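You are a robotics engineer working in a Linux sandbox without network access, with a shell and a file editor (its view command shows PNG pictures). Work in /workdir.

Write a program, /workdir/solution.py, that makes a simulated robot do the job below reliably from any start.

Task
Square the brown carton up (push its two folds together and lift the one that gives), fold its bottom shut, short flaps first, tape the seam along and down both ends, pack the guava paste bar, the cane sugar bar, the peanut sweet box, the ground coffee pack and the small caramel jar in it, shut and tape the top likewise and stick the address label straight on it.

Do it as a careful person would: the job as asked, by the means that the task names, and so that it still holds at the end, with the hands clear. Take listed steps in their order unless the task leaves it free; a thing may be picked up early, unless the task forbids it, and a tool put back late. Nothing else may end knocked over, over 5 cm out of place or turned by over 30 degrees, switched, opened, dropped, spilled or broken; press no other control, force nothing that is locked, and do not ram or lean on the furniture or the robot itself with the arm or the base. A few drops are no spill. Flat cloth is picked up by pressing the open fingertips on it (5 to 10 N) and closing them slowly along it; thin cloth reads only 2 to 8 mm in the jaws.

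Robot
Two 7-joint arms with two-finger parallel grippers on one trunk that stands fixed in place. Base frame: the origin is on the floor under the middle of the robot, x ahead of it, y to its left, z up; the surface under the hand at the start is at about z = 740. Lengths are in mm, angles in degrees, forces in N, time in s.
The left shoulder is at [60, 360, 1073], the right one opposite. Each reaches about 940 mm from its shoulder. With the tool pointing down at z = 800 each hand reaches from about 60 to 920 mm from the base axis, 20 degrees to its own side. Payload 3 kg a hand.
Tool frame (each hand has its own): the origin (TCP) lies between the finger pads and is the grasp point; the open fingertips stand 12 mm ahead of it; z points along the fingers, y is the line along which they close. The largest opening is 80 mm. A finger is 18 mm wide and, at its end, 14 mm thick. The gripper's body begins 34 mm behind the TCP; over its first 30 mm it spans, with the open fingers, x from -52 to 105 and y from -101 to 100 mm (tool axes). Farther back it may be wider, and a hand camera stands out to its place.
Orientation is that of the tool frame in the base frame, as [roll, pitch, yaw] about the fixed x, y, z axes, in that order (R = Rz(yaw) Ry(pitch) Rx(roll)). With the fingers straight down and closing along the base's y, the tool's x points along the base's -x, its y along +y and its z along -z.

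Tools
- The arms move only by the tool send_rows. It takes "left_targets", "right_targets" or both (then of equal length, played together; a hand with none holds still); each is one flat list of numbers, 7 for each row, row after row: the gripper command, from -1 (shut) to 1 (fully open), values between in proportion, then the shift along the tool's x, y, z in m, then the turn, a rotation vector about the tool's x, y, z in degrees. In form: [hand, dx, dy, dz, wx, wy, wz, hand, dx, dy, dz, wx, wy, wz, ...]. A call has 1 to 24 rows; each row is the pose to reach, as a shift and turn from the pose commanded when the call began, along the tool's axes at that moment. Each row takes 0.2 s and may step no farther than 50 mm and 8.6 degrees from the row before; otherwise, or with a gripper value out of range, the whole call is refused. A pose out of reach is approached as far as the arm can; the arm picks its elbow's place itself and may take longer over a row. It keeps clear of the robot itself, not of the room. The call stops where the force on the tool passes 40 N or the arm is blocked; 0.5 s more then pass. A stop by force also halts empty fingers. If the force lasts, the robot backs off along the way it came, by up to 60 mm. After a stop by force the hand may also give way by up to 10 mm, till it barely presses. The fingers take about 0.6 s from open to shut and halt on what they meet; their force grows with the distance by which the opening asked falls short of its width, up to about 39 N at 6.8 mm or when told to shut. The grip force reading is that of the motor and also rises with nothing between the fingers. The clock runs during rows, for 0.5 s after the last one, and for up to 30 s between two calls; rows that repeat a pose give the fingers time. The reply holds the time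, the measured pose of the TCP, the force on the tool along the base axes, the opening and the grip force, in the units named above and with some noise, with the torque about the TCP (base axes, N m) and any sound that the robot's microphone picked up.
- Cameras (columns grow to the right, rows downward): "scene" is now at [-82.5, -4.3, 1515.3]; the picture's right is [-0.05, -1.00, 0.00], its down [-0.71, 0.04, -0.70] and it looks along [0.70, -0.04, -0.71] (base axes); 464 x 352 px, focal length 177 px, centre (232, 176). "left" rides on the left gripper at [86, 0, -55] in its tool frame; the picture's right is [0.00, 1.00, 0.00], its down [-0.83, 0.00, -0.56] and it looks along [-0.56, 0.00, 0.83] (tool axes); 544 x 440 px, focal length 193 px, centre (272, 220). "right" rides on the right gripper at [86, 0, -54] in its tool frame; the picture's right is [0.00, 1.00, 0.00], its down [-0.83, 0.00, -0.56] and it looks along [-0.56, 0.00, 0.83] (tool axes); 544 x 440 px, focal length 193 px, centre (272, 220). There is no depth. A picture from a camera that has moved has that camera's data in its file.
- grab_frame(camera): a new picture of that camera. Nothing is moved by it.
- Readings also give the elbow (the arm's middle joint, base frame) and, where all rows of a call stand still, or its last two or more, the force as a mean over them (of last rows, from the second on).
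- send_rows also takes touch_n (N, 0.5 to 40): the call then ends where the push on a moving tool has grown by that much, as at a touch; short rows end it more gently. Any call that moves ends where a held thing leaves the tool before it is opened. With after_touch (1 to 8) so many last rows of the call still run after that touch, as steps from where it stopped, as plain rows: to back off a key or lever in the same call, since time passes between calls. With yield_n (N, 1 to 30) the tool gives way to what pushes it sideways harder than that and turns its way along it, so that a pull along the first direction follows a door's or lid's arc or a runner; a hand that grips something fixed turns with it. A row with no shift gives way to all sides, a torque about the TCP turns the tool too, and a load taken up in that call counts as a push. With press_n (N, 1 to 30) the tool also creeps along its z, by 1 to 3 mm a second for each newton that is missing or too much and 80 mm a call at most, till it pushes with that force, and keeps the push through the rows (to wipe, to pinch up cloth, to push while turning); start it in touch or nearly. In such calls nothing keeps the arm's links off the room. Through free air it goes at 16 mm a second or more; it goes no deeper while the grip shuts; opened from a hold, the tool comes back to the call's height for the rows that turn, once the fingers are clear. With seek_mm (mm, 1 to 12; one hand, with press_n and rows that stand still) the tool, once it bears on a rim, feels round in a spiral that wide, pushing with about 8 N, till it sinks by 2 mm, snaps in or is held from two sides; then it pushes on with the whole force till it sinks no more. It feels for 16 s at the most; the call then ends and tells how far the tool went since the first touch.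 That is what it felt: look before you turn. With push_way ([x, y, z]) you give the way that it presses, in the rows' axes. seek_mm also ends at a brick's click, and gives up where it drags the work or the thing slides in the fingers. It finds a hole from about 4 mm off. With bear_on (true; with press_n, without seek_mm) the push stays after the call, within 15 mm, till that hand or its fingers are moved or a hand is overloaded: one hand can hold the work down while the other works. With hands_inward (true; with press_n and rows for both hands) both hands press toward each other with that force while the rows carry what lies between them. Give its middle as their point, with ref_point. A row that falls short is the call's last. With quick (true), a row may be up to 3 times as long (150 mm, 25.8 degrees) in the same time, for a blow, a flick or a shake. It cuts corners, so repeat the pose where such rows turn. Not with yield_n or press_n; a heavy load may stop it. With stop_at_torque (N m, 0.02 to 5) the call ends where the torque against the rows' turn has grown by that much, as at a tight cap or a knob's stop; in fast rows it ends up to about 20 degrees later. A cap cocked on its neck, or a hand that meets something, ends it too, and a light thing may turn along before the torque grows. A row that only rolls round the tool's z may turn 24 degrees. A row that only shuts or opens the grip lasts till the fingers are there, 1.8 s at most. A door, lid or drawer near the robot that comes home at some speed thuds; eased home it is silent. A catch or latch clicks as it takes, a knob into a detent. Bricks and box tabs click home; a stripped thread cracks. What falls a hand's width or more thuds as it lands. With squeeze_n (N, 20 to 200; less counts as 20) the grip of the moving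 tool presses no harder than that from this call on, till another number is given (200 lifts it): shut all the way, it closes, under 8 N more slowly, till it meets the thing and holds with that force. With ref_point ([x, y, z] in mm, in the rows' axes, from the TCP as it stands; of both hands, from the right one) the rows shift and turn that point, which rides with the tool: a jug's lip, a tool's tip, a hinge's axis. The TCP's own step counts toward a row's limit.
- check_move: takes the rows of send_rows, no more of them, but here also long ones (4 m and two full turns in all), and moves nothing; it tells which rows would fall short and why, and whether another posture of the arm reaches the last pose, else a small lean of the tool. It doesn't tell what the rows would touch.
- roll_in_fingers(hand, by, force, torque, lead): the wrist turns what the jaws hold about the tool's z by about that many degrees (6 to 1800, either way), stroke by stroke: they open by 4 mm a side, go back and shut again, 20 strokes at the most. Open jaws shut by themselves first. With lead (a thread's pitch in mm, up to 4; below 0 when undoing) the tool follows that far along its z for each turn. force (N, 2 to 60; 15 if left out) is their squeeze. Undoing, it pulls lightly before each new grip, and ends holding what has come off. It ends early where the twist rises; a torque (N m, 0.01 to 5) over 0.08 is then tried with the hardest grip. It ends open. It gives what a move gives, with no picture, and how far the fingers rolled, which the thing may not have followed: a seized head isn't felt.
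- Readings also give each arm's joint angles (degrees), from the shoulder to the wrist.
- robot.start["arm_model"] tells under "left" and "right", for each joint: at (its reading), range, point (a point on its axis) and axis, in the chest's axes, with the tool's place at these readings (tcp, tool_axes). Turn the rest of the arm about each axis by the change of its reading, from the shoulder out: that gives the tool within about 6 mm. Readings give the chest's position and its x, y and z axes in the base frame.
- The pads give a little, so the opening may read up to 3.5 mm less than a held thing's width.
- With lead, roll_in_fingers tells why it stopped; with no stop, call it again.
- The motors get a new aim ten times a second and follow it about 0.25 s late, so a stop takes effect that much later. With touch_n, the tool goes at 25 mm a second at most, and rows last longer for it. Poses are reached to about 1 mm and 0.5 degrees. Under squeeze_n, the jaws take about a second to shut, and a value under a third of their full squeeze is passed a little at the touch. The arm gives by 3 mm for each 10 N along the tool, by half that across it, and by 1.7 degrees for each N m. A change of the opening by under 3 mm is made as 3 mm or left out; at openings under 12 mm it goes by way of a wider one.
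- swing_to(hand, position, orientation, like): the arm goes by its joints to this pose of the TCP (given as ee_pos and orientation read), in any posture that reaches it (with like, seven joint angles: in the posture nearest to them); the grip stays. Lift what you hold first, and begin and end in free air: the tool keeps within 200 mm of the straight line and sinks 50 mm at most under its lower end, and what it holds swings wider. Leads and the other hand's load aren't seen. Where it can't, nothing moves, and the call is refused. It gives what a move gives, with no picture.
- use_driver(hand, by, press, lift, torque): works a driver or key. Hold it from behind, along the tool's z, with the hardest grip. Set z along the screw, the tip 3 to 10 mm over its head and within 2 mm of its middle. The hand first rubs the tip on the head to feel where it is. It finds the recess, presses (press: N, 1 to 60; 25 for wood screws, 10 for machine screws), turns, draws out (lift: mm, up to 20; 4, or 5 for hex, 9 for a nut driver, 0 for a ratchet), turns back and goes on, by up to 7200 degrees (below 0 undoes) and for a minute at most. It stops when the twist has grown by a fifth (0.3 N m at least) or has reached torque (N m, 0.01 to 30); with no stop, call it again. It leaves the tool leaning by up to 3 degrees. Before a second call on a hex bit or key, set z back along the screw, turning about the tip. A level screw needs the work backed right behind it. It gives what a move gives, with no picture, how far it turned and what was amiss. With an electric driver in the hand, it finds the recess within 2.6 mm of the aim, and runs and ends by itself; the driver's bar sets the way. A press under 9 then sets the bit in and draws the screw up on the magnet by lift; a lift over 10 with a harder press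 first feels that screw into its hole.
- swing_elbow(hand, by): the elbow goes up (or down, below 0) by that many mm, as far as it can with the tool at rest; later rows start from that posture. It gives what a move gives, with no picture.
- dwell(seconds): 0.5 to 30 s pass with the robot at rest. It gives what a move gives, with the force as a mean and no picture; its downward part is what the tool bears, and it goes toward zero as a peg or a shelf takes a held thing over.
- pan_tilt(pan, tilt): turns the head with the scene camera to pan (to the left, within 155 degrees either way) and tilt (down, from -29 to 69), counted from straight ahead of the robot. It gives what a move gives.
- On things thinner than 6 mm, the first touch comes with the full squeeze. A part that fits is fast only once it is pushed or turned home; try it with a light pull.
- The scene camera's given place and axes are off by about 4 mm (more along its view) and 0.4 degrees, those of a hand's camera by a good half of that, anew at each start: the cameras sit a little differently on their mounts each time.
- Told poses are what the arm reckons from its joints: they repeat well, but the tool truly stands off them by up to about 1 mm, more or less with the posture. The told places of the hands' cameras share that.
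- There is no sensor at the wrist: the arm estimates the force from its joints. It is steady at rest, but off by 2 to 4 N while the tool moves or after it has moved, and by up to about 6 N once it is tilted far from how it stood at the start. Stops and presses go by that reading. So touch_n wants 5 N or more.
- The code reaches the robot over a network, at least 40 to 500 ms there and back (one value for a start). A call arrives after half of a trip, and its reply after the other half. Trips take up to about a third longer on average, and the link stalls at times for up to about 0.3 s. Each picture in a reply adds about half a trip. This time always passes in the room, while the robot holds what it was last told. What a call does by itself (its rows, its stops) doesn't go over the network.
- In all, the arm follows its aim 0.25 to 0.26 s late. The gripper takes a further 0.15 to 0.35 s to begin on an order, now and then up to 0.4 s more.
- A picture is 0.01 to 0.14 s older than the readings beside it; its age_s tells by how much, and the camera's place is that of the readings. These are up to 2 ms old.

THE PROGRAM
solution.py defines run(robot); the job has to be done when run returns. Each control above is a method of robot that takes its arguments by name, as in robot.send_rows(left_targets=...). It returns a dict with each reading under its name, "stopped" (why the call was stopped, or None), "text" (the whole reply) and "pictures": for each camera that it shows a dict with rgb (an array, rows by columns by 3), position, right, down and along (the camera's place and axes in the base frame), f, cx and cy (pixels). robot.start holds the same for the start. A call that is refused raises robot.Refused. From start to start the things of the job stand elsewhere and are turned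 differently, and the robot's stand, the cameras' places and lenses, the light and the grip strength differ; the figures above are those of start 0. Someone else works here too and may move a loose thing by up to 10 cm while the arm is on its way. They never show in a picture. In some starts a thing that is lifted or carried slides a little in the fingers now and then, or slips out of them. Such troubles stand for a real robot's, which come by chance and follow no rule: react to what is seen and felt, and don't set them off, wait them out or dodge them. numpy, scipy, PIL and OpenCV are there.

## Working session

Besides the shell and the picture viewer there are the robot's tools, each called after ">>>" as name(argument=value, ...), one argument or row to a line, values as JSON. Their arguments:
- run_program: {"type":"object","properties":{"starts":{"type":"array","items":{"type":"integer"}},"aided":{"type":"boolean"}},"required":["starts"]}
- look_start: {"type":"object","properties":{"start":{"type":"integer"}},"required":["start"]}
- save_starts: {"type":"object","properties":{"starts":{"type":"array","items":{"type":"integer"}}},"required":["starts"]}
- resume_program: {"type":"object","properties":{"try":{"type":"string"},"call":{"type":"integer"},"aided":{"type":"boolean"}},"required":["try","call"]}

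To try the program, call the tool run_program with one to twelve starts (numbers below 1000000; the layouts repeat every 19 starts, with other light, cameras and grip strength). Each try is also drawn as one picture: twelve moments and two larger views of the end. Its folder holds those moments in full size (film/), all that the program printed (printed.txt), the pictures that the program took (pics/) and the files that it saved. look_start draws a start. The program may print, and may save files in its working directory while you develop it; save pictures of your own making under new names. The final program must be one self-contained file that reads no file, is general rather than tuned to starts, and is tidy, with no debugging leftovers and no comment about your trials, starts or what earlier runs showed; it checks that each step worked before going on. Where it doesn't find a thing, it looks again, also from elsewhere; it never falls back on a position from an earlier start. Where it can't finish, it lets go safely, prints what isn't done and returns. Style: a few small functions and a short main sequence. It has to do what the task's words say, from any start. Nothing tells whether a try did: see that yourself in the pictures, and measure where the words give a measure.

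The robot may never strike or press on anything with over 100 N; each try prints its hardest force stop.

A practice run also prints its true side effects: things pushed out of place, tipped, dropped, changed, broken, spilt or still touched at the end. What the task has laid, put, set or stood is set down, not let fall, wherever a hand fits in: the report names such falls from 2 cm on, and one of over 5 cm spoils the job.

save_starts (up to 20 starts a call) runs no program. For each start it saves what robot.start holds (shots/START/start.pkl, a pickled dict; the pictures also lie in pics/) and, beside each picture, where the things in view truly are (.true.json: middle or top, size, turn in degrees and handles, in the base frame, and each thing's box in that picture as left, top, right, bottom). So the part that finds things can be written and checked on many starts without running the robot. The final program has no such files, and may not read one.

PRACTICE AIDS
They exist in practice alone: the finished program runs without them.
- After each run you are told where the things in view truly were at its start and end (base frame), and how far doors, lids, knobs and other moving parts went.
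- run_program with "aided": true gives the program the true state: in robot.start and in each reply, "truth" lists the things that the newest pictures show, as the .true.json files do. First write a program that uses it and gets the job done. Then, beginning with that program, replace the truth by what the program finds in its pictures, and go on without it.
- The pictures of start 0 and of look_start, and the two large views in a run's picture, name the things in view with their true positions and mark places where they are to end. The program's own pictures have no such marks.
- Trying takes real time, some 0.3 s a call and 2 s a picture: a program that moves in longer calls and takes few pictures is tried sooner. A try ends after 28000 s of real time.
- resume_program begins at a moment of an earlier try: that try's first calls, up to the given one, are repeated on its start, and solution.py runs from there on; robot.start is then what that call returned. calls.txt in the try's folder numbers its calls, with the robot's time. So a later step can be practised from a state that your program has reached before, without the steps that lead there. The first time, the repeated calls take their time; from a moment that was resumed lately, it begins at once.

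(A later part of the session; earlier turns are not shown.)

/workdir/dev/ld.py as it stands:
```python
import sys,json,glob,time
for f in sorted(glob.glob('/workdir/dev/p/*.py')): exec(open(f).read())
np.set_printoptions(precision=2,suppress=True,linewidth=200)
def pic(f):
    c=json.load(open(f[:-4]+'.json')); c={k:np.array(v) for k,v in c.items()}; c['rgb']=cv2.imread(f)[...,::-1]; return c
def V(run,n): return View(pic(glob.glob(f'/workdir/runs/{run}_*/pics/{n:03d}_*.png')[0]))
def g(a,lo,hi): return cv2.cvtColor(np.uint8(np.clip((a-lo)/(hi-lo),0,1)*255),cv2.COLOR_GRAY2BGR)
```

```bash
cd /workdir/dev; cat p/g_tape.py p/h_flip.py
```

```text
# ---------------------------------------------------------------- the tape

GRIP, NOSE = 50.0, 233.0
GUN_TO_TOOL = down(X, 26)


def gun_grasp(gun):
    """So pitched that the handle's end rests against the hand and the gun cannot swivel."""
    return gun.at(GRIP, 0, 29), turn(Z, gun.yaw) @ GUN_TO_TOOL, 40


def gun_in_reach(bench, gun):
    """The gun, moved aside just as far as the hand needs beside the label feeder."""
    options = [replace(gun, x=x, y=y) for x, y, _ in (gun.at(0, aside, 0) for aside in (0, *range(10, 41, 5)))]
    return roomiest(options, lambda option: room([gun_grasp(option)], bench.obstacles(GUN)), 6)


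def slide_gun(bench, goal):
    def upright(gun):
        return gun.at(GRIP, 0, 45), down(heading(gun.yaw)), 40

    if np.hypot(goal.x - bench.things[GUN].x, goal.y - bench.things[GUN].y) > 7:
        bench.take("right", bench.approach("right", GUN, upright), 22)
        bench.move(right=raised(upright(goal)[:2], 1), step=8, swivel=2)
        bench.grip("right", 40)
        bench.shift("right", 150 * Z)
        bench.things[GUN] = goal


def take_gun(bench):
    bench.find(GUN)
    bench.gun_place = bench.gun_place or bench.things[GUN]
    slide_gun(bench, gun_in_reach(bench, bench.things[GUN]))
    bench.take("right", bench.approach("right", GUN, gun_grasp), 22)
    bench.shift("right", 30 * Z, step=8)
    bench.shift("right", 270 * Z)


def put_gun_down(bench):
    gun = gun_in_reach(bench, bench.gun_place)
    p, R, _ = gun_grasp(gun)
    bench.move(right=[(vec(*p[:2], bench.carton.at(0, 0, 70)[2]), R), (p + 30 * Z,)])
    bench.move(right=(p - Z,), step=6)
    bench.grip("right", 40)
    bench.shift("right", 230 * Z)
    bench.things[GUN] = gun


def hold_flaps(bench, u):
    """Keep both long flaps, and the carton with them, down with the left fingertips."""
    carton = bench.carton
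    bench.move(left=[(carton.at(u, 120, 150), None, 80), (carton.at(u, 0, 120),), (carton.at(u, 0, 75),)])
    bench.move(left=(carton.at(u, 0, 19),), step=8)
    bench.press("left", 24, -Z, rows=10, bear_on=True)


def release_flaps(bench):
    bench.shift("left", 36 * Z, step=6)
    bench.move(left=[raised(bench.aim["left"], 60), (vec(620, bench.carton.y + 400, 1100),)])


class Roller:
    """Leads the gun's roller to places (u, z, slant). At slant 0 the gun points down, at 90 back along the seam."""

    def __init__(self, bench):
        self.bench, self.carton, self.offset = bench, bench.carton, vec(NOSE - GRIP, -31, 0)

    def way(self, u, z, slant):
        c, s = cs(slant)
        gun = frame(-self.carton.w, -s * self.carton.u - c * Z)
        return self.carton.at(u, 0, z) - gun @ self.offset, gun @ GUN_TO_TOOL, 0

    def place(self):
        p, R = self.bench.pose("right")
        return p + R @ GUN_TO_TOOL.T @ self.offset - self.carton.at(0, 0, 0)

    def go(self, *places, step=6, **options):
        return self.bench.move(right=[self.way(*place) for place in places], step=step, **options)

    def feel_wall(self, *place):
        require(self.go(place, step=4, touch_n=5), "the roller finds no wall")
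        return self.place() @ self.carton.u

    def feel_top(self):
        """Set the roller down on the top, which tells how much farther than thought it stands from the hand."""
        self.bench.press("right", 10, -Z, rows=7)
        farther = self.place()[2] - 15.5
        self.offset[0] += farther
        return farther

    def along_top(self, u):
        self.bench.rub("right", (self.way(u, 0, -4)[0] - self.bench.aim["right"][0]) * (1, 1, 0), 10, -Z, step=10)


def tape_far_end(bench, roller):
    """Roll up the far wall and hop onto the top. Gives where the roller meets that wall."""
    carton = bench.carton
    p, R, _ = roller.way(175, -36, 60)
    bench.move(right=(vec(780, carton.y - 260, 1130), roller.way(0, 0, 0)[1]))
    bench.swing("right", vec(*p[:2], 1050), R, [5 + carton.yaw, 62, 55, 70, 35, 45, -35])
    hold_flaps(bench, -70)
    roller.go((175, -36, 60), (168, -36, 60), step=20)
    wall = roller.feel_wall(118, -36, 60)
    roller.go(*[(wall - 5.5, -36, 60)] * 2, (wall - 5.5, -18, 65), (wall - 5.5, 1, 68))
    roller.go((wall + 2, 2, 68), (wall + 1, 13, 50), (wall - 7, 22, 25), step=12)
    bench.elbow("right", 1110)
    roller.go((wall - 15, 22, 10), step=12)
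    bench.elbow("right", 1110)
    roller.go((wall - 20, 22, -4), (wall - 20, 18, -4), step=12)
    return wall - cs(60)[1] * roller.feel_top()


def tape_seam_and_near_end(bench, roller, wall):
    """Roll along the seam, the left hand giving way, then down the near wall, and cut the tape."""
    roller.along_top(25)
    release_flaps(bench)
    roller.along_top(wall + 17)
    roller.go((wall + 15, 19, -4), (wall - 1, 17, -35), (wall - 9, 6, -58), (wall - 9, -3, -68), step=12)
    hold_flaps(bench, 40)
    wall = roller.feel_wall(wall + 15, -3, -68)
    roller.go(*[(wall + 7, -3, -68)] * 2, (wall + 7, -41, -70))
    bench.sounds.clear()
    for slant in (-60, -52, -46, -40):
        roller.go((wall + 5, -41, slant))
    require("snap" in bench.sounds, "the tape is not cut")
    roller.go((wall - 15, -41, -55))
    release_flaps(bench)
    bench.move(right=[roller.way(wall - 20, 50, -70), (bench.carton.at(-120, 0, 100), turn(Z, bench.carton.yaw) @ GUN_TO_TOOL)])


def tape_shut(bench):
    bench.swing("left", bench.carton.at(-70, 120, 170), down(-bench.carton.u, -10))
    take_gun(bench)
    roller = Roller(bench)
    tape_seam_and_near_end(bench, roller, tape_far_end(bench, roller) - 2 * END - 27)
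    put_gun_down(bench)
    carton = bench.measure_carton(near=90, far=90, left=90, right=90)
    require(min(carton.left, carton.right) > 70, "the tape does not hold the flaps")


def return_gun(bench):
    bench.find(GUN)
    slide_gun(bench, bench.gun_place)
# ---------------------------------------------------------------- turning the carton over

def round_corners(x, y, z, yaw, apart):
    """Both hands' open fingers round two opposite upright edges of the carton."""
    def way(side):
        out = -side * heading(yaw - 45)
        return vec(x, y, z) + side * turn(Z, yaw) @ vec(-120, 88.5, 0) + (apart - 16) * out, down(out), 50
    return {hand: way(side) for hand, side in SIDES.items()}


def on_end_walls(x, y, z, roll_, apart):
    """Both hands' fingertips on the end walls of the carton, which lies along y and is rolled about it."""
    c, s = cs(np.interp(roll_, (0, 180), (8, -8)))

    def way(out):
        R = turn(Y, roll_) @ frame(-c * out - s * Z, s * out - c * Z)
        return vec(x, y, z) + (123.6 + 9 * abs(s) + apart) * out - 12 * R[:, 2], R, 80
    return {hand: way(side * Y) for hand, side in SIDES.items()}


def carry_between(bench, hold, places, squeeze):
    """Close in on the carton with both hands, take it through the places and let go."""
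    bench.move(**hold(*places[0], 18))
    bench.move(**hold(*places[0], 5), step=8)
    bench.move(**hold(*places[0], -squeeze), step=2.5)
    for start, end in zip(places, places[1:]):
        bench.move(**in_turn(*(hold(*place, -squeeze) for place in np.linspace(start, end, 7)[1:])), step=20, swivel=6)
    bench.move(**hold(*places[-1], 18), step=6)
    bench.move(**hold(*places[-1][:2], 1030, places[-1][3], 18))


def turn_over(bench):
    carton = bench.carton

    def clearance(spot):
        hands = [*on_end_walls(*spot, 848, 0, 25).values(), *on_end_walls(*spot, 821, 180, 18).values()]
        footprint = block((*spot, TABLE + 10), (2 * SIDE, 2 * END + 30, 20))
        return min(room(hands, bench.obstacles()), gap(skin(footprint), bench.obstacles()))

    x, y = roomiest([(x, y) for y in nearest_first(carton.y, -130, 130, 10) for x in (630, 612)], clearance, 5)
    for hand, (p, R, _) in round_corners(carton.x, carton.y, 1030, carton.yaw, 18).items():
        bench.swing(hand, p, R)
    bench.move(**round_corners(carton.x, carton.y, 990, carton.yaw, 18))
    carry_between(bench, round_corners, [(carton.x, carton.y, 917, carton.yaw), (x, y, 917, -90)], 1)
    bench.move(**on_end_walls(x, y, 1020, 0, 25))
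    carry_between(bench, on_end_walls, [(x, y, z, roll_) for z, roll_ in (
        (848, 0), (950, 0), (950, 90), (950, 180), (840, 180), (821, 180))], 6)
    bench.carton = Carton(x, y, -90, "upright")
    bench.measure_carton()


def move_to_work_spot(bench):
    """Lead the open carton by its right long flap."""
    carton, goal = bench.carton, replace(bench.carton, **work_spot(bench, "upright"))

    def pinch(share, height):
        there = replace(carton, **{name: np.interp(share, (0, 1), (getattr(carton, name), getattr(goal, name)))
                                   for name in ("x", "y", "yaw")})
        return there.at(0, -SIDE, height), down(there.u)

    bench.park("left")
    bench.swing("right", *pinch(0, 190))
    bench.move(right=[(*pinch(0, 135), 40), pinch(0, 65)])
    bench.grip("right", 0)
    bench.move(right=[pinch(share, 67) for share in np.linspace(0, 1, 9)], step=12)
    bench.grip("right", 40)
    bench.move(right=pinch(1, 190))
    bench.carton = goal
    carton = bench.measure_carton()
    require(np.hypot(carton.x - goal.x, carton.y - goal.y) < 15, "the carton has not come along")
```

```bash
cd /workdir/dev; cat p/i_pack.py p/j_label.py p/k_main.py; cat dbg.py bld.py
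```

```text
# ---------------------------------------------------------------- packing

Slot = namedtuple("Slot", "u w z pitch roll facing")
SLOTS = {COFFEE: Slot(64, -12, -47, 10, -24, 1), PEANUT: Slot(-64, -12, -49, 10, 24, 1),
         GUAVA: Slot(0, 27, -69, 26, 0, 1), CANE: Slot(0, 27, -42, 26, 0, 1), JAR: Slot(0, -51, -42, 26, 0, -1)}


def in_reach(way):
    p, R, _ = way
    out = (p - SHOULDERS["left"]) * (1, 1, 0)
    return np.linalg.norm(out) < 792 + 3 * np.degrees(np.arcsin(R[:, 2] @ unit(out)))


def goods_grasp(name, thing, twist, pitch, roll_=0):
    _, width, height = GOODS[name]
    opening = min(80, width + (28 if twist % 180 and name != JAR else 20))
    return thing.at(0, 0, height - (pitch > 20) * 4), down(heading(thing.yaw + twist), pitch, roll_), opening


def grasp_room(bench, name, way):
    """The room that the hand has at a grasp; less than none where the arm does not get there."""
    p, R, opening = way
    if not in_reach(way) or abs((bearing(R[:, 0]) + 180) % 360 - 180 - bearing(p - SHOULDERS["left"])) > 125:
        return -100
    return room([way, (p - 60 * R[:, 2], R, opening)], bench.obstacles(name) + bench.carton.blocks())


def best_grasp(bench, name, thing, styles):
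    """The twist, pitch and roll with which to take a thing, and the room that this leaves."""
    def clearance(style):
        return grasp_room(bench, name, goods_grasp(name, thing, *style))

    style = roomiest(styles, clearance, 4)
    return style, clearance(style)


def packing_styles(name):
    return [(twist, SLOTS[name].pitch) for twist in (range(0, 360, 20) if name == JAR else (0, 180))]


def lift_goods(bench, name, style):
    bench.take("left", bench.approach("left", name, lambda thing: goods_grasp(name, thing, *style)), GOODS[name][1])
    bench.shift("left", 40 * Z, step=12)


def set_down(bench, name, p):
    bench.move(left=(p + 60 * Z,))
    bench.move(left=(p,), step=5, touch_n=5)
    bench.grip("left", GOODS[name][1] + 10)
    bench.shift("left", 200 * Z)


def bring_into_the_open(bench, name):
    """Take a thing in whatever way it can be taken, and put it where the hand has room."""
    thing = bench.things[name]
    styles = [(twist + half, pitch, roll_) for roll_ in (0, 10, -10) for twist in (0, 15, -15, 30, -30)
              for pitch in (26, 10, 38) for half in (0, 180)]
    style, _ = best_grasp(bench, name, thing, styles)
    spots = [replace(thing, x=x, y=y, yaw=0) for x, y in product(range(760, 580, -40), range(200, 601, 40))]
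    spots.sort(key=lambda spot: np.hypot(spot.x - thing.x, spot.y - thing.y))
    spot = roomiest(spots, lambda spot: min(grasp_room(bench, name, goods_grasp(name, spot, 0, 10)),
                                            gap(skin(*placed(bar(*GOODS[name]), spot.at(0, 0, 0), np.eye(3))),
                                                bench.obstacles(name)) - 10), 15)
    lift_goods(bench, name, style)
    p, R, _ = goods_grasp(name, spot, 0, style[1])
    bench.move(left=[raised(bench.aim["left"], 50), (p + 90 * Z, R)])
    set_down(bench, name, p)
    bench.find(name)


def pack(bench, name):
    carton, slot = bench.carton, SLOTS[name]
    bench.find(name)
    if best_grasp(bench, name, bench.things[name], packing_styles(name))[1] < 1:
        bring_into_the_open(bench, name)
    lift_goods(bench, name, best_grasp(bench, name, bench.things[name], packing_styles(name))[0])
    p, R = carton.at(slot.u, slot.w, slot.z), down(slot.facing * carton.w, slot.pitch, slot.facing * slot.roll)
    bench.move(left=(vec(*bench.aim["left"][0][:2], 970) - 50 * X,))
    bench.swing("left", vec(640, carton.y + 280, 1000), down(Y))
    bench.move(left=(vec(*p[:2], 990), R))
    set_down(bench, name, p)
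    del bench.things[name]


# ---------------------------------------------------------------- the label

def along_label(way, slope, aside):
    """Pointing along a level direction and down by slope, one finger above the other, the wrist swung aside."""
    c, s = cs(slope)
    return frame(c * way - s * Z, np.cross(Z, way)) @ turn(Y, aside)


def take_label(bench):
    """Pinch the end that overhangs the feeder and peel the label off. Gives how far the wrist is aside."""
    bench.find(LABEL)
    label = bench.things[LABEL]
    aside = np.interp(label.yaw - bearing(label.at(0, 0, 0) - SHOULDERS["right"]), (-10, 46), (48, 16))
    p, R, opening = bench.approach("right", LABEL, lambda label: (
        label.at(-49, 0, 86), along_label(heading(label.yaw), 40, aside), 30), [-25, 20, 0, 115, 80, 55, -14])
    back = -37 * heading(bench.things[LABEL].yaw)
    bench.move(right=[(p + back + 60 * Z, R), (p + back,)])
    bench.move(right=(p,), step=8)
    bench.grip("right", 0)
    bench.shift("right", 27 * Z, step=6)
    bench.move(right=[(p + 0.2 * back + 77 * Z,), (p + back + 140 * Z,)], step=9)
    return aside


def lay_label(bench, aside):
    """Touch down the label's free end, lay it about that end and draw the fingers out."""
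    carton = bench.carton
    R, end = along_label(carton.u, 55, aside), carton.at(57, -42, 1)

    def held(slope, length):
        c, s = cs(slope)
        return end + length * (s * Z - c * carton.u), R

    bench.shift("right", 100 * Z)
    bench.swing("right", vec(640, -300, 1080), down(-Y))
    bench.swing("right", *raised(held(64, 120), 90), [-5, 17, 38, 120, -100, 22, -120])
    bench.move(right=held(64, 120), step=10)
    bench.move(right=[held(63, 110), held(45, 110), held(30, 108), held(19, 106)], step=6)
    bench.grip("right", 16)
    p = bench.aim["right"][0]
    bench.move(right=[(p - 20 * carton.u + 3 * Z,), (p - 50 * carton.u + 13 * Z,)], step=4)
    bench.shift("right", 100 * Z - 30 * carton.u, step=10)


def press_label_on(bench):
    """Dab it all over, since rubbing would drag the carton along."""
    carton = bench.carton
    R = down(-carton.u)
    bench.swing("right", carton.at(48, -42, 140), R)
    for opening, first in ((10, 47), (44, -47)):
        for u in np.linspace(first, -first, 6):
            bench.move(right=[(carton.at(u, -42, 24), R, opening)] * 2)
            bench.press("right", 8, -Z, rows=7)
            bench.shift("right", 12 * Z)
    bench.shift("right", 120 * Z)


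def check_label(bench):
    carton = bench.carton
    bench.swing("right", carton.at(0, -42, 200) - 40 * X, down(-X))
    x, y, z = carton.at(0, -42, 2)
    label, share = fit_thing(bench.view("right"), LABEL, Thing(x, y, carton.yaw, [PAPER._replace(middle=(z - TABLE) * Z)]))
    require(share > 0.85, "the label is not on the carton")
    require(abs(label.yaw - carton.yaw) < 6, "the label is not straight")


def stick_label(bench):
    lay_label(bench, take_label(bench))
    press_label_on(bench)
    check_label(bench)


# ---------------------------------------------------------------- the job

def survey(bench):
    bench.park()
    bench.find_flat_carton()
    bench.find(GUN, LABEL)
    bench.find(*GOODS)


def let_go(bench):
    """Put what a hand still holds back where it was taken, and bring both hands up and away."""
    for hand in SIDES:
        p, R = bench.pose(hand)
        bench.aim[hand] = (p, R, bench.aim[hand][2])
        holds = bench.aim[hand][2] == 0 and bench.width(hand) > 15
        if not holds:
            bench.grip(hand, max(bench.aim[hand][2], 30))
        top = p - 40 * unit((p - SHOULDERS[hand]) * (1, 1, 0)) * (p[2] > 900)
        bench.move(**{hand: (vec(*top[:2], np.clip(p[2] + 100, 1050, max(1200, p[2]))),)}, step=15)
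        if holds:
            p, R, opening = bench.taken
            bench.move(**{hand: [(vec(*p[:2], 1100), R), (p + 30 * Z,)]})
            bench.move(**{hand: (p,)}, step=5, touch_n=8)
            bench.grip(hand, opening)
            bench.shift(hand, 230 * Z)
        bench.park(hand)


def attempt(bench, title, step):
    """Do a step, and after trouble look at the carton afresh and do it again. True once it is done."""
    for tries in range(4):
        try:
            if tries:
                let_go(bench)
                if bench.carton and bench.carton.stance != "lying":
                    bench.measure_carton()
            step(bench)
            return True
        except (Failed, bench.robot.Refused) as trouble:
            print(f"Trouble at '{title}': {trouble}")
    return False


STEPS = [("find the things", survey), ("square the carton up", square_up), ("stand it bottom up", stand_up),
         ("spread the long bottom flaps", spread_long_flaps), ("fold the short bottom flaps", shut_short_flaps),
         ("fold the long bottom flaps", shut_long_flaps), ("tape the bottom", tape_shut),
         ("turn the carton over", turn_over), ("set it straight", move_to_work_spot),
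         ("spread the long top flaps", spread_long_flaps), ("spread the short top flaps", spread_short_flaps),
         *((f"pack the {name}", partial(pack, name=name)) for name in SLOTS),
         ("fold the short top flaps", shut_short_flaps), ("fold the long top flaps", shut_long_flaps),
         ("tape the top", tape_shut), ("stick the label on", stick_label), ("put the gun back", return_gun),
         ("clear the hands", Bench.park)]


def run(robot):
    bench = Bench(robot)
    for number, (title, step) in enumerate(STEPS):
        if not attempt(bench, title, step):
            print("Not done: " + "; ".join(title for title, _ in STEPS[number:-1]))
            attempt(bench, "let go", let_go)
            return




# ================================================================ dev only
import time, traceback, pickle, json
np.set_printoptions(precision=0, suppress=True, linewidth=200)
_log = open('log.txt', 'w'); _truth = {}; _n = [0]
def log(*a): print(*a, file=_log, flush=True)
def _i(v): return '[' + ' '.join('%d' % round(x) for x in v) + ']'
def _note(r):
    for t in r.get('truth', []): _truth[t['name']] = t
def _angles():
    o = []
    for n, t in sorted(_truth.items()):
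        if 'now' in t and 'back wall' not in n and 'right wall' not in n and abs(t['now']) > .6: o.append(''.join(w[0] for w in n.split()[2:]) + '=%d' % round(t['now']))
    return ' '.join(o)
_call = Arms.call
def call(self, tool, hands, **a):
    who = [f.name for f in traceback.extract_stack()[:-1] if f.name not in ('_run_code','_run_module_as_main','run_path','_run_module_code','call','play','move','shift','<genexpr>','run','<module>','wrapped','attempt')][-2:]
    try: return _call(self, tool, hands, **a)
    finally:
        l = self.last; _note(l)
        extra = [x[:110] for x in l['text'].split('\n') if any(w in x for w in ('stopped in', 'out of reach', 'leant', 'heard'))]
        log(f"  {_n[0]} t{l['t']:.0f} {'>'.join(who)}", *[f"{h[0]}{_i(l[h+'_ee_pos'])} F{_i(l[h+'_force'])} w{l[h+'_width']:.1f}" + (f" q{_i(l[h+'_joint angles'])}" if tool != 'send_rows' else '') for h in hands or ['right']], *extra)
Arms.call = call
_views = []
def view(self, hand):
    r = self.robot.grab_frame(camera=hand); _note(r); v = View(r['pictures'][hand]); v.n = _n[0]; v.hand = hand; return v
Bench.view = view
_fit = fit
def fit(views, colour, thing, **strides):
    t0 = time.time(); out, share = _fit(views, colour, thing, **strides); ims = []
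    for v in views:
        im = np.ascontiguousarray(v.picture['rgb'][..., ::-1]).copy()
        m = outline(im.shape[:2], [v.project(corners(b)) for b in out.blocks()])
        cv2.drawContours(im, cv2.findContours(m, cv2.RETR_LIST, cv2.CHAIN_APPROX_NONE)[0], -1, (0, 255, 0), 1); ims.append(im[:330])
    if colour == 'card': pickle.dump(([{k: x for k, x in v.picture.items()} for v in views], thing.__dict__, out.__dict__, {k: t for k, t in _truth.items() if 'carton' in k}), open(f'fit{views[0].n:03d}.pkl', 'wb'))
    if colour == "card": cv2.imwrite(f'fit{views[0].n:03d}_{colour[:5]}.jpg', np.hstack(ims))
    if colour == 'card':
        msg = f"{out.stance} {out.x:.0f} {out.y:.0f} {out.yaw:.1f} c{out.corner:.0f} flaps {_i((out.near, out.far, out.left, out.right))}"
        t = _truth.get('brown carton inside'); w = _truth.get('brown carton back wall')
        if t: msg += f" | true in {_i(t['top'])} yaw {t['yaw']} bw {_i(w['centre']) if w else ''} {_angles()}"
    else:
        msg = f"{out.x:.0f} {out.y:.0f} {out.yaw:.0f}"
        t = next((t for n, t in _truth.items() if colour in n and 'goal' not in n), None)
        if t:
            c = t['handles'][0] if colour == GUN else t['centre']; per = 360 if colour == GUN else 180
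            dy = (out.yaw - t['yaw'] - 90 * (colour == LABEL) + per / 2) % per - per / 2
            msg += f" | err {out.x - c[0]:.1f} {out.y - c[1]:.1f} {dy * (colour != JAR):.1f} tilt {t['tilt']}"
    log(f"FIT {views[0].n} {colour[:8]} {share:.2f} {msg}")
    return out, share
Bench.fit = None
_plain = [(t, s) for t, s in STEPS]
def _wrap(i, title, step):
    def wrapped(bench):
        log(f"STEP {i} {title} n={_n[0]} t={bench.last['t']:.0f}")
        pickle.dump((_n[0], {k: (t.x, t.y, t.yaw) for k, t in bench.things.items()}, bench.carton and bench.carton.__dict__, bench.gun_place and (bench.gun_place.x, bench.gun_place.y, bench.gun_place.yaw)), open(f'state{i}.pkl', 'wb'))
        try: return step(bench)
        except Exception as e:
            log('FAIL', i, title, type(e).__name__, str(e)[:200], '@', '>'.join(f.name for f in traceback.extract_tb(e.__traceback__)[1:]))
            for c in ('scene', 'left', 'right'): _note(bench.robot.grab_frame(camera=c))
            log('   ', _angles()); raise
    return wrapped
STEPS = [(t, _wrap(i, t, s)) for i, (t, s) in enumerate(_plain)][FIRST:LAST]
_init = Bench.__init__
def init(self, robot):
    class Counted:
        start, Refused = robot.start, robot.Refused
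        def __getattr__(_, name):
            def f(**a):
                _n[0] += 1; return getattr(robot, name)(**a)
            return f
    _init(self, Counted())
    if STATE:
        _n[0], things, carton, gun = STATE
        self.things = {k: Thing(*v, COLOURED[k]) for k, v in things.items()}
        self.carton = carton and Carton(**carton); self.gun_place = gun and Thing(*gun, COLOURED[GUN])
Bench.__init__ = init
_run = run
def run(robot):
    try: _run(robot)
    except (Failed, robot.Refused) as e: print('ended:', str(e)[:100])
def _tell(cls, name):
    f = getattr(cls, name)
    def g(self, *a):
        v = f(self, *a); log(f'FELT {name} {v:.1f}'); return v
    setattr(cls, name, g)
_tell(Roller, 'feel_wall'); _tell(Roller, 'feel_top')
#!/usr/bin/env python3
# bld.py            -> final program;  bld.py dev [last] [run first]  -> with logging, steps first..last
import sys,glob,pickle,py_compile
src=''.join(open(f).read().rstrip('\n')+'\n\n\n' for f in sorted(glob.glob('/workdir/dev/p/*.py'))).rstrip('\n')+'\n'
a=sys.argv[1:]
if a:
    last=int(a[1]) if len(a)>1 else 99; first=0; state=None
    if len(a)>2:
        first=int(a[3]); d=glob.glob(f'/workdir/runs/{a[2]}_*')[0]; state=pickle.load(open(f'{d}/state{first}.pkl','rb')); print('resume',d.split('/')[-1],'call',state[0])
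    src+=f'\nFIRST,LAST,STATE={first},{last+1},{state!r}\n'+open('/workdir/dev/dbg.py').read()
open('/workdir/solution.py','w').write(src); py_compile.compile('/workdir/solution.py',doraise=True); print('built',src.count('\n'),'lines')
```

```bash
cd /workdir/dev; cat lay.json | head -c 6000
```

```text
{"0": {"flat": [710.0, -10.0, 0.0], "guava": [575.0, 258.0, -54.0], "cane": [755.0, 309.0, -83.0], "peanut": [847.0, 295.0, 52.0], "coffee": [794.0, 488.0, 75.0], "jar": [665.0, 386.0, -84.0], "label": [695.0, -485.0, 0.0], "gun": [631.0, -337.0, 2.0]}, "1": {"flat": [685.6384046693228, -41.83058025925882, 6.0], "guava": [700.0, 299.0, 13.0], "cane": [581.0, 307.0, 30.0], "peanut": [703.0, 540.0, 98.0], "coffee": [857.0, 242.0, 94.0], "jar": [581.0, 513.0, -90.0], "label": [728.0, -510.0, -15.0], "gun": [708.0, -313.0, -5.0]}, "2": {"flat": [710.0, -110.0, 0.0], "guava": [610.0, 180.0, -88.0], "cane": [729.0, 157.0, 79.0], "peanut": [841.0, 340.0, -168.0], "coffee": [698.0, 369.0, -10.0], "jar": [868.0, 136.0, -170.0], "label": [695.0, -585.0, 0.0], "gun": [631, -437, 2]}, "3": {"flat": [710.0, -60.0, 0.0], "guava": [640.0, 247.0, 70.0], "cane": [889.0, 184.0, 103.0], "peanut": [727.0, 263.0, 109.0], "coffee": [784.0, 404.0, -85.0], "jar": [615.0, 386.0, -27.0], "label": [695.0, -535.0, 0.0], "gun": [631.0, -387.0, 2.0]}, "4": {"flat": [710.0, 90.0, 0.0], "guava": [705.0, 369.0, -170.0], "cane": [699.0, 594.0, -83.0], "peanut": [860.0, 403.0, -34.0], "coffee": [831.0, 554.0, 152.0], "jar": [570.0, 477.0, -170.0], "label": [695.0, -385.0, 0.0], "gun": [631.0, -237.0, 2.0]}, "5": {"flat": [723.0764439872385, -75.8944910110258, 10.0], "guava": [644.0, 219.0, -94.0], "cane": [749.0, 217.0, 169.0], "peanut": [934.0, 243.0, -67.0], "coffee": [765.0, 371.0, -84.0], "jar": [865.0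, 455.0, -39.0], "label": [665.0, -553.0, -27.0], "gun": [671.0, -330.0, -9.0]}, "6": {"flat": [691.0764439872385, -68.89449101102582, 10.0], "guava": [622.0, 216.0, 133.0], "cane": [860.0, 263.0, -134.0], "peanut": [738.0, 280.0, -119.0], "coffee": [865.0, 412.0, 116.0], "jar": [680.0, 434.0, -130.0], "label": [674.0, -577.0, 20.0], "gun": [646.0, -390.0, 0.0]}, "7": {"flat": [711.1490457983616, 75.0069401226029, -9.0], "guava": [609.0, 428.0, 155.0], "cane": [720.0, 357.0, -85.0], "peanut": [840.0, 366.0, -103.0], "coffee": [904.0, 495.0, -53.0], "jar": [737.0, 530.0, -31.0], "label": [705.0, -370.0, -25.0], "gun": [656.0, -204.0, -8.0]}, "8": {"flat": [704.4662810167224, -7.4568382049573785, 15.0], "guava": [616.0, 301.0, -99.0], "cane": [697.0, 403.0, 104.0], "peanut": [918.0, 271.0, 93.0], "coffee": [830.0, 305.0, -80.0], "jar": [715.0, 301.0, -162.0], "label": [880.0, -528.0, 36.0], "gun": [711.0, -337.0, 2.0]}, "9": {"flat": [710.0, 40.0, 0.0], "guava": [670.0, 318.0, 95.0], "cane": [769.0, 333.0, 143.0], "peanut": [866.0, 470.0, 98.0], "coffee": [739.0, 458.0, 68.0], "jar": [567.0, 366.0, 1.0], "label": [695.0, -435.0, 0.0], "gun": [631.0, -287.0, 2.0]}, "10": {"flat": [710.0, -60.0, 0.0], "guava": [806.0, 346.0, -155.0], "cane": [671.0, 233.0, 81.0], "peanut": [859.0, 243.0, 49.0], "coffee": [708.0, 439.0, -9.0], "jar": [587.0, 319.0, 78.0], "label": [695.0, -535.0, 0.0], "gun": [631.0, -387.0, 2.0]}, "11": {"flat": [739.4897727833056, -31.238628485071246, -3.0], "guava": [605.0, 365.0, 52.0], "cane": [720.0, 366.0, -170.0], "peanut": [710.0, 478.0, 5.0], "coffee": [904.0, 438.0, -96.0], "jar": [844.0, 301.0, 30.0], "label": [737.0, -493.0, -20.0], "gun": [649.0, -337.0, -1.0]}, "12": {"flat": [685.2266688083915, 27.41134856852534, 14.0], "guava": [606.0, 307.0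, -79.0], "cane": [773.0, 333.0, -78.0], "peanut": [928.0, 256.0, -74.0], "coffee": [875.0, 444.0, 156.0], "jar": [601.0, 459.0, -116.0], "label": [737.0, -512.0, 29.0], "gun": [670, -310, 10]}, "13": {"flat": [710.0, 40.0, 0.0], "guava": [599.0, 365.0, -108.0], "cane": [688.0, 309.0, -69.0], "peanut": [890.0, 330.0, -9.0], "coffee": [736.0, 512.0, 178.0], "jar": [615.0, 477.0, -46.0], "label": [695.0, -435.0, 0.0], "gun": [631.0, -287.0, 2.0]}, "14": {"flat": [722.4897727833056, -87.23862848507125, -3.0], "guava": [571.0, 178.0, -99.0], "cane": [662.0, 209.0, -66.0], "peanut": [845.0, 184.0, -68.0], "coffee": [815.0, 351.0, -49.0], "jar": [576.0, 306.0, -73.0], "label": [660.0, -624.0, 5.0], "gun": [651.0, -455.0, 8.0]}, "15": {"flat": [670.6891357525309, 149.21348002442568, 12.0], "guava": [625.0, 439.0, -43.0], "cane": [886.0, 426.0, 6.0], "peanut": [636.0, 630.0, -101.0], "coffee": [807.0, 594.0, -158.0], "jar": [554.0, 548.0, 88.0], "label": [765.0, -436.0, 39.0], "gun": [627.0, -242.0, 12.0]}, "16": {"flat": [689.8196825299428, -29.653902953599413, 4.0], "guava": [630.0, 424.0, 46.0], "cane": [720.0, 303.0, -178.0], "peanut": [870.0, 240.0, 106.0], "coffee": [594.0, 288.0, -52.0], "jar": [847.0, 346.0, 140.0], "label": [715.0, -531.0, -10.0], "gun": [650, -350, 2]}, "17": {"flat": [710.0, -10.0, 0.0], "guava": [888.0, 256.0, 135.0], "cane": [648.0, 271.0, -12.0], "peanut": [821.0, 438.0, -116.0], "coffee": [712.0, 410.0, -14.0], "jar": [658.0, 490.0, -168.0], "label": [695.0, -485.0, 0.0], "gun": [631.0, -337.0, 2.0]}, "18": {"flat": [668.3868853446061, -12.528392423206299, 3.0], "guava": [610.0, 280.0, -88.0], "cane": [705.0, 280.0, -88.0], "peanut": [867.0, 281.0, 126.0], "coffee": [736.0, 390.0, 148.0], "jar": [571.0, 403.0, -113.0], "label": [695.0, -485.0, 0.0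], "gun": [631, -337, 2]}}
```

```bash
cd /workdir/dev; cat kin.py fake.py lg.sh ed.py; ls /workdir/runs | tail -20; nproc
```

```text
import numpy as np, pickle
from scipy.spatial.transform import Rotation as Rot
from lib0 import *
S=pickle.load(open('/workdir/shots/0/start.pkl','rb'))
def rv(a,t):
    K=np.array([[0,-a[2],a[1]],[a[2],0,-a[0]],[-a[1],a[0],0]]); return np.eye(3)+np.sin(t)*K+(1-np.cos(t))*K@K
class Arm:
    def __init__(s,h):
        m=S['arm_model'][h]; c=np.array(S['chest position'])
        s.q0=np.radians(m['at']); s.P=np.array(m['point'])+c; s.A=np.array([unit(a) for a in m['axis']])
        s.tcp=np.array(m['tcp'])+c; s.R0=np.array(m['tool_axes']).T; s.rng=np.radians(m['range'])
        s.home=np.radians([0,10,0,110,0,60,0])
    def fk(s,q):
        R=np.eye(3);t=np.zeros(3);P=[];A=[]
        for i in range(7):
            p=R@s.P[i]+t;a=R@s.A[i];P.append(p);A.append(a)
            Q=rv(a,q[i]-s.q0[i]);R=Q@R;t=Q@(t-p)+p
        return R@s.tcp+t,R@s.R0,np.array(P),np.array(A)
    def ik(s,p,R,q=None,it=150):
        q=(s.home if q is None else np.radians(q)).copy()
        for k in range(it):
            x,Q,P,A=s.fk(q)
            e=np.r_[(p-x)/300,Rot.from_matrix(R@Q.T).as_rotvec()]
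            if np.linalg.norm(e)<1e-3:break
            J=np.vstack([np.cross(A,x-P).T/300,A.T])
            n=np.linalg.norm(e)
            if n>.3:e=e*.3/n
            free=np.ones(7)
            for _ in range(3):
                Jf=J*free
                d=Jf.T@np.linalg.solve(Jf@Jf.T+1e-3*np.eye(6),e)
                bad=((q+d<s.rng[:,0])|(q+d>s.rng[:,1]))&(free>0)
                if not bad.any():break
                free[bad]=0
            q=np.clip(q+d,s.rng[:,0],s.rng[:,1])
        x,Q,P,A=s.fk(q)
        return np.degrees(q),np.linalg.norm(p-x),np.degrees(Rot.from_matrix(R@Q.T).magnitude()),P
ARM={h:Arm(h) for h in('left','right')}
def chk(h,p,R,q=None,tag=''):
    q,e,a,P=ARM[h].ik(np.array(p,float),R,q)
    print(tag,h,np.round(p),'q',np.round(q).astype(int),'err %.0f %.0f'%(e,a),'elbow',np.round(P[3]),'wrist',np.round(P[4]));return q
if __name__=='__main__':
    print(ARM['right'].fk(np.radians([32, 43, -26, 92, 4, 52, 99]))[0])
    for y in(200,100,0,-100,-200):
        for x in (550,650,750):
            chk('right',(x,y,800),DOWN)
    for y in(150,0,-150):
        chk('right',(600,y,1000),rot('y',-90)@DOWN)
"offline kinematic run of steps 2.. : fake.py layouts [first last]"
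import kin,ps
exec(open("ld.py").read())
L=json.load(open('lay.json')); NAMES=dict(guava=GUAVA,cane=CANE,peanut=PEANUT,coffee=COFFEE,jar=JAR,label=LABEL,gun=GUN)
import traceback
def where(): return '>'.join([f.name for f in traceback.extract_stack()[:-1] if f.name not in ('<module>','send_rows','swing_to','call','play','move','<genexpr>','shift','swing','note','main')][-2:])
class Fake:
    class Refused(Exception): pass
    def __init__(s):
        s.q={h:np.array([5,1,0,113,0,66,3.]) for h in SIDES}; s.P={h:kin.ARM[h].fk(np.radians(s.q[h]))[:2] for h in SIDES}; s.w={h:80 for h in SIDES}; s.bad={}; s.start=s.reply()
    def reply(s,stopped=None):
        r=dict(text='heard: snap',stopped=stopped,t=0)
        for h in SIDES:
            r.update({h+'_ee_pos':s.P[h][0],h+'_orientation':Rotation.from_matrix(s.P[h][1]).as_euler('xyz',degrees=True),h+'_force':[0,0,0],h+'_width':s.w[h],h+'_finger_force':0,h+'_elbow':kin.ARM[h].fk(np.radians(s.q[h]))[2][3],h+'_joint angles':s.q[h]})
        return r
    def note(s,h,p,R,q,e,a):
        lo,hi=np.degrees(kin.ARM[h].rng.T); m=np.minimum(q-lo,hi-q); m[3]=q[3]-24 if q[3]<90 else m[3]
        if e>2 or a>1 or m.min()<3:
            k=(where(),h); v=(round(e),round(-m.min()),'j%d'%(m.argmin()+1),tuple(int(x) for x in p))
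            s.bad[k]=max(s.bad.get(k,v),v)
    def send_rows(s,**a):
        for h in SIDES:
            if h+'_targets' not in a: continue
            p0,R0=s.P[h]; T=np.reshape(a[h+'_targets'],(-1,7)); last=s.P[h]
            for i,t in enumerate(T):
                p=p0+R0@t[1:4]*1000; R=R0@Rotation.from_rotvec(t[4:],degrees=True).as_matrix()
                if i<len(T)-1 and np.linalg.norm(p-last[0])<25 and np.trace(R.T@last[1])>2.985: continue
                q,e,an,_=kin.ARM[h].ik(p,R,s.q[h],it=12); s.note(h,p,R,q,e,an); s.q[h]=q; last=(p,R)
            s.P[h]=(p,R); s.w[h]=(t[0]+1)*40
        return s.reply('as much as was asked' if a.get('touch_n')==5 else None)
    def swing_to(s,hand,position,orientation,like):
        p=vec(*position); R=Rotation.from_euler('xyz',orientation,degrees=True).as_matrix()
        q,e,a,_=kin.ARM[hand].ik(p,R,vec(*like),it=40); s.note(hand,p,R,q,e,a); s.q[hand]=q; s.P[hand]=(p,R); return s.reply()
    def swing_elbow(s,hand,by):
        A=kin.ARM[hand]; z=A.fk(np.radians(s.q[hand]))[2][3][2]+by; q=s.q[hand]
        for _ in range(40):
            x,Q,P,Ax=A.fk(np.radians(q)); n=np.linalg.svd(np.vstack([np.cross(Ax,x-P).T/300,Ax.T]))[2][-1]
            dz=A.fk(np.radians(q+n))[2][3][2]-P[3][2]
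            if abs(z-P[3][2])<4: break
            q=A.ik(*s.P[hand],q+n*np.clip((z-P[3][2])/dz,-5,5),it=6)[0]
        s.q[hand]=q; return s.reply()
def require(c,m): pass
def fit_thing(v,n,t): return t,1
Bench.view=lambda s,h:None
moved={}
def find(s,*names):
    next(s.lookouts("left" if names[0] in GOODS else "right"))
    for n in names:
        if n in moved: s.things[n]=moved.pop(n)
Bench.find=find
_sd=set_down
def set_down(bench,name,p,*a):
    _sd(bench,name,p,*a)
    if 'bring' in where()+traceback.extract_stack()[-2].name: moved[name]=replace(bench.things[name],x=p[0],y=p[1],yaw=0); print('   moved',name,np.round(p))
_fit=fit
def fit(v,c,t,**k): return t,1
def main(k,first,last):
    r=Fake(); b=Bench(r); b.things={NAMES[n]:Thing(*v,COLOURED[NAMES[n]]) for n,v in L[k].items() if n in NAMES}
    b.carton=Carton(586,-145,0,'lying',72)
    if first>2: b.carton=Carton(**work_spot(b,'upright' if first>7 else 'bottom up'),near=-50*(first>10),far=-50*(first>10),left=-50*(first>10),right=-50*(first>10))
    for i,(t,st) in list(enumerate(STEPS))[first:last+1]:
        st(b)
        if i in(2,7,8) : print(k,i,'carton',round(b.carton.x),round(b.carton.y),round(b.carton.yaw))
        for kk,v in r.bad.items(): print('   ',k,i,*kk,*v)
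        r.bad={}
for k in sys.argv[1].split(','): main(k,*map(int,sys.argv[2:4] or (2,99)))
#!/bin/bash
# lg.sh run_start [ctx] [width] [all]: failures with the calls before them; 'all' adds steps and fits
D=$(ls -d /workdir/runs/${1/_/_start} 2>/dev/null || ls -d /workdir/runs/$1_*); echo $D
python3 - "$D" ${2:-3} ${3:-190} ${4:-} <<'P'
import sys,re
L=open(sys.argv[1]+'/log.txt').read().split('\n'); c=int(sys.argv[2]); keep=set(); n=0
for i,l in enumerate(L):
    if l.startswith('FAIL'):
        n+=1
        if n<3: keep|=set(range(i-c,i+2))
    if n<3 and re.search('out of reach|leant|force on the tool passed|blocked|thud|left the tool',l): keep.add(i)
    if len(sys.argv)>4 and l.startswith(('STEP','FIT')): keep.add(i)
for i in sorted(keep): print(L[i][:int(sys.argv[3])])
P
def sub(f,a,b):
    f='/workdir/dev/p/'+[x for x in __import__('os').listdir('/workdir/dev/p') if x.startswith(f)][0]
    s=open(f).read(); assert s.count(a)==1,(f,a[:60],s.count(a)); open(f,'w').write(s.replace(a,b))
def fn(f,name,new):
    "replace top-level def/class"
    import re
    f='/workdir/dev/p/'+[x for x in __import__('os').listdir('/workdir/dev/p') if x.startswith(f)][0]
    s=open(f).read(); m=re.search(r'^(def|class) '+name+r'\b.*?(?=^\S|\Z)',s,re.S|re.M); assert m,name
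    open(f,'w').write(s[:m.start()]+(new.strip('\n')+'\n\n\n' if new else '')+s[m.end():])
095_start0
096_start0
097_start0
098_start0
099_start0
100_start0
101_start0
102_start0
103_start0
104_start0
105_start14
105_start21
105_start26
105_start8
106_start12
106_start14
106_start15
106_start21
106_start5
106_start8
2
```

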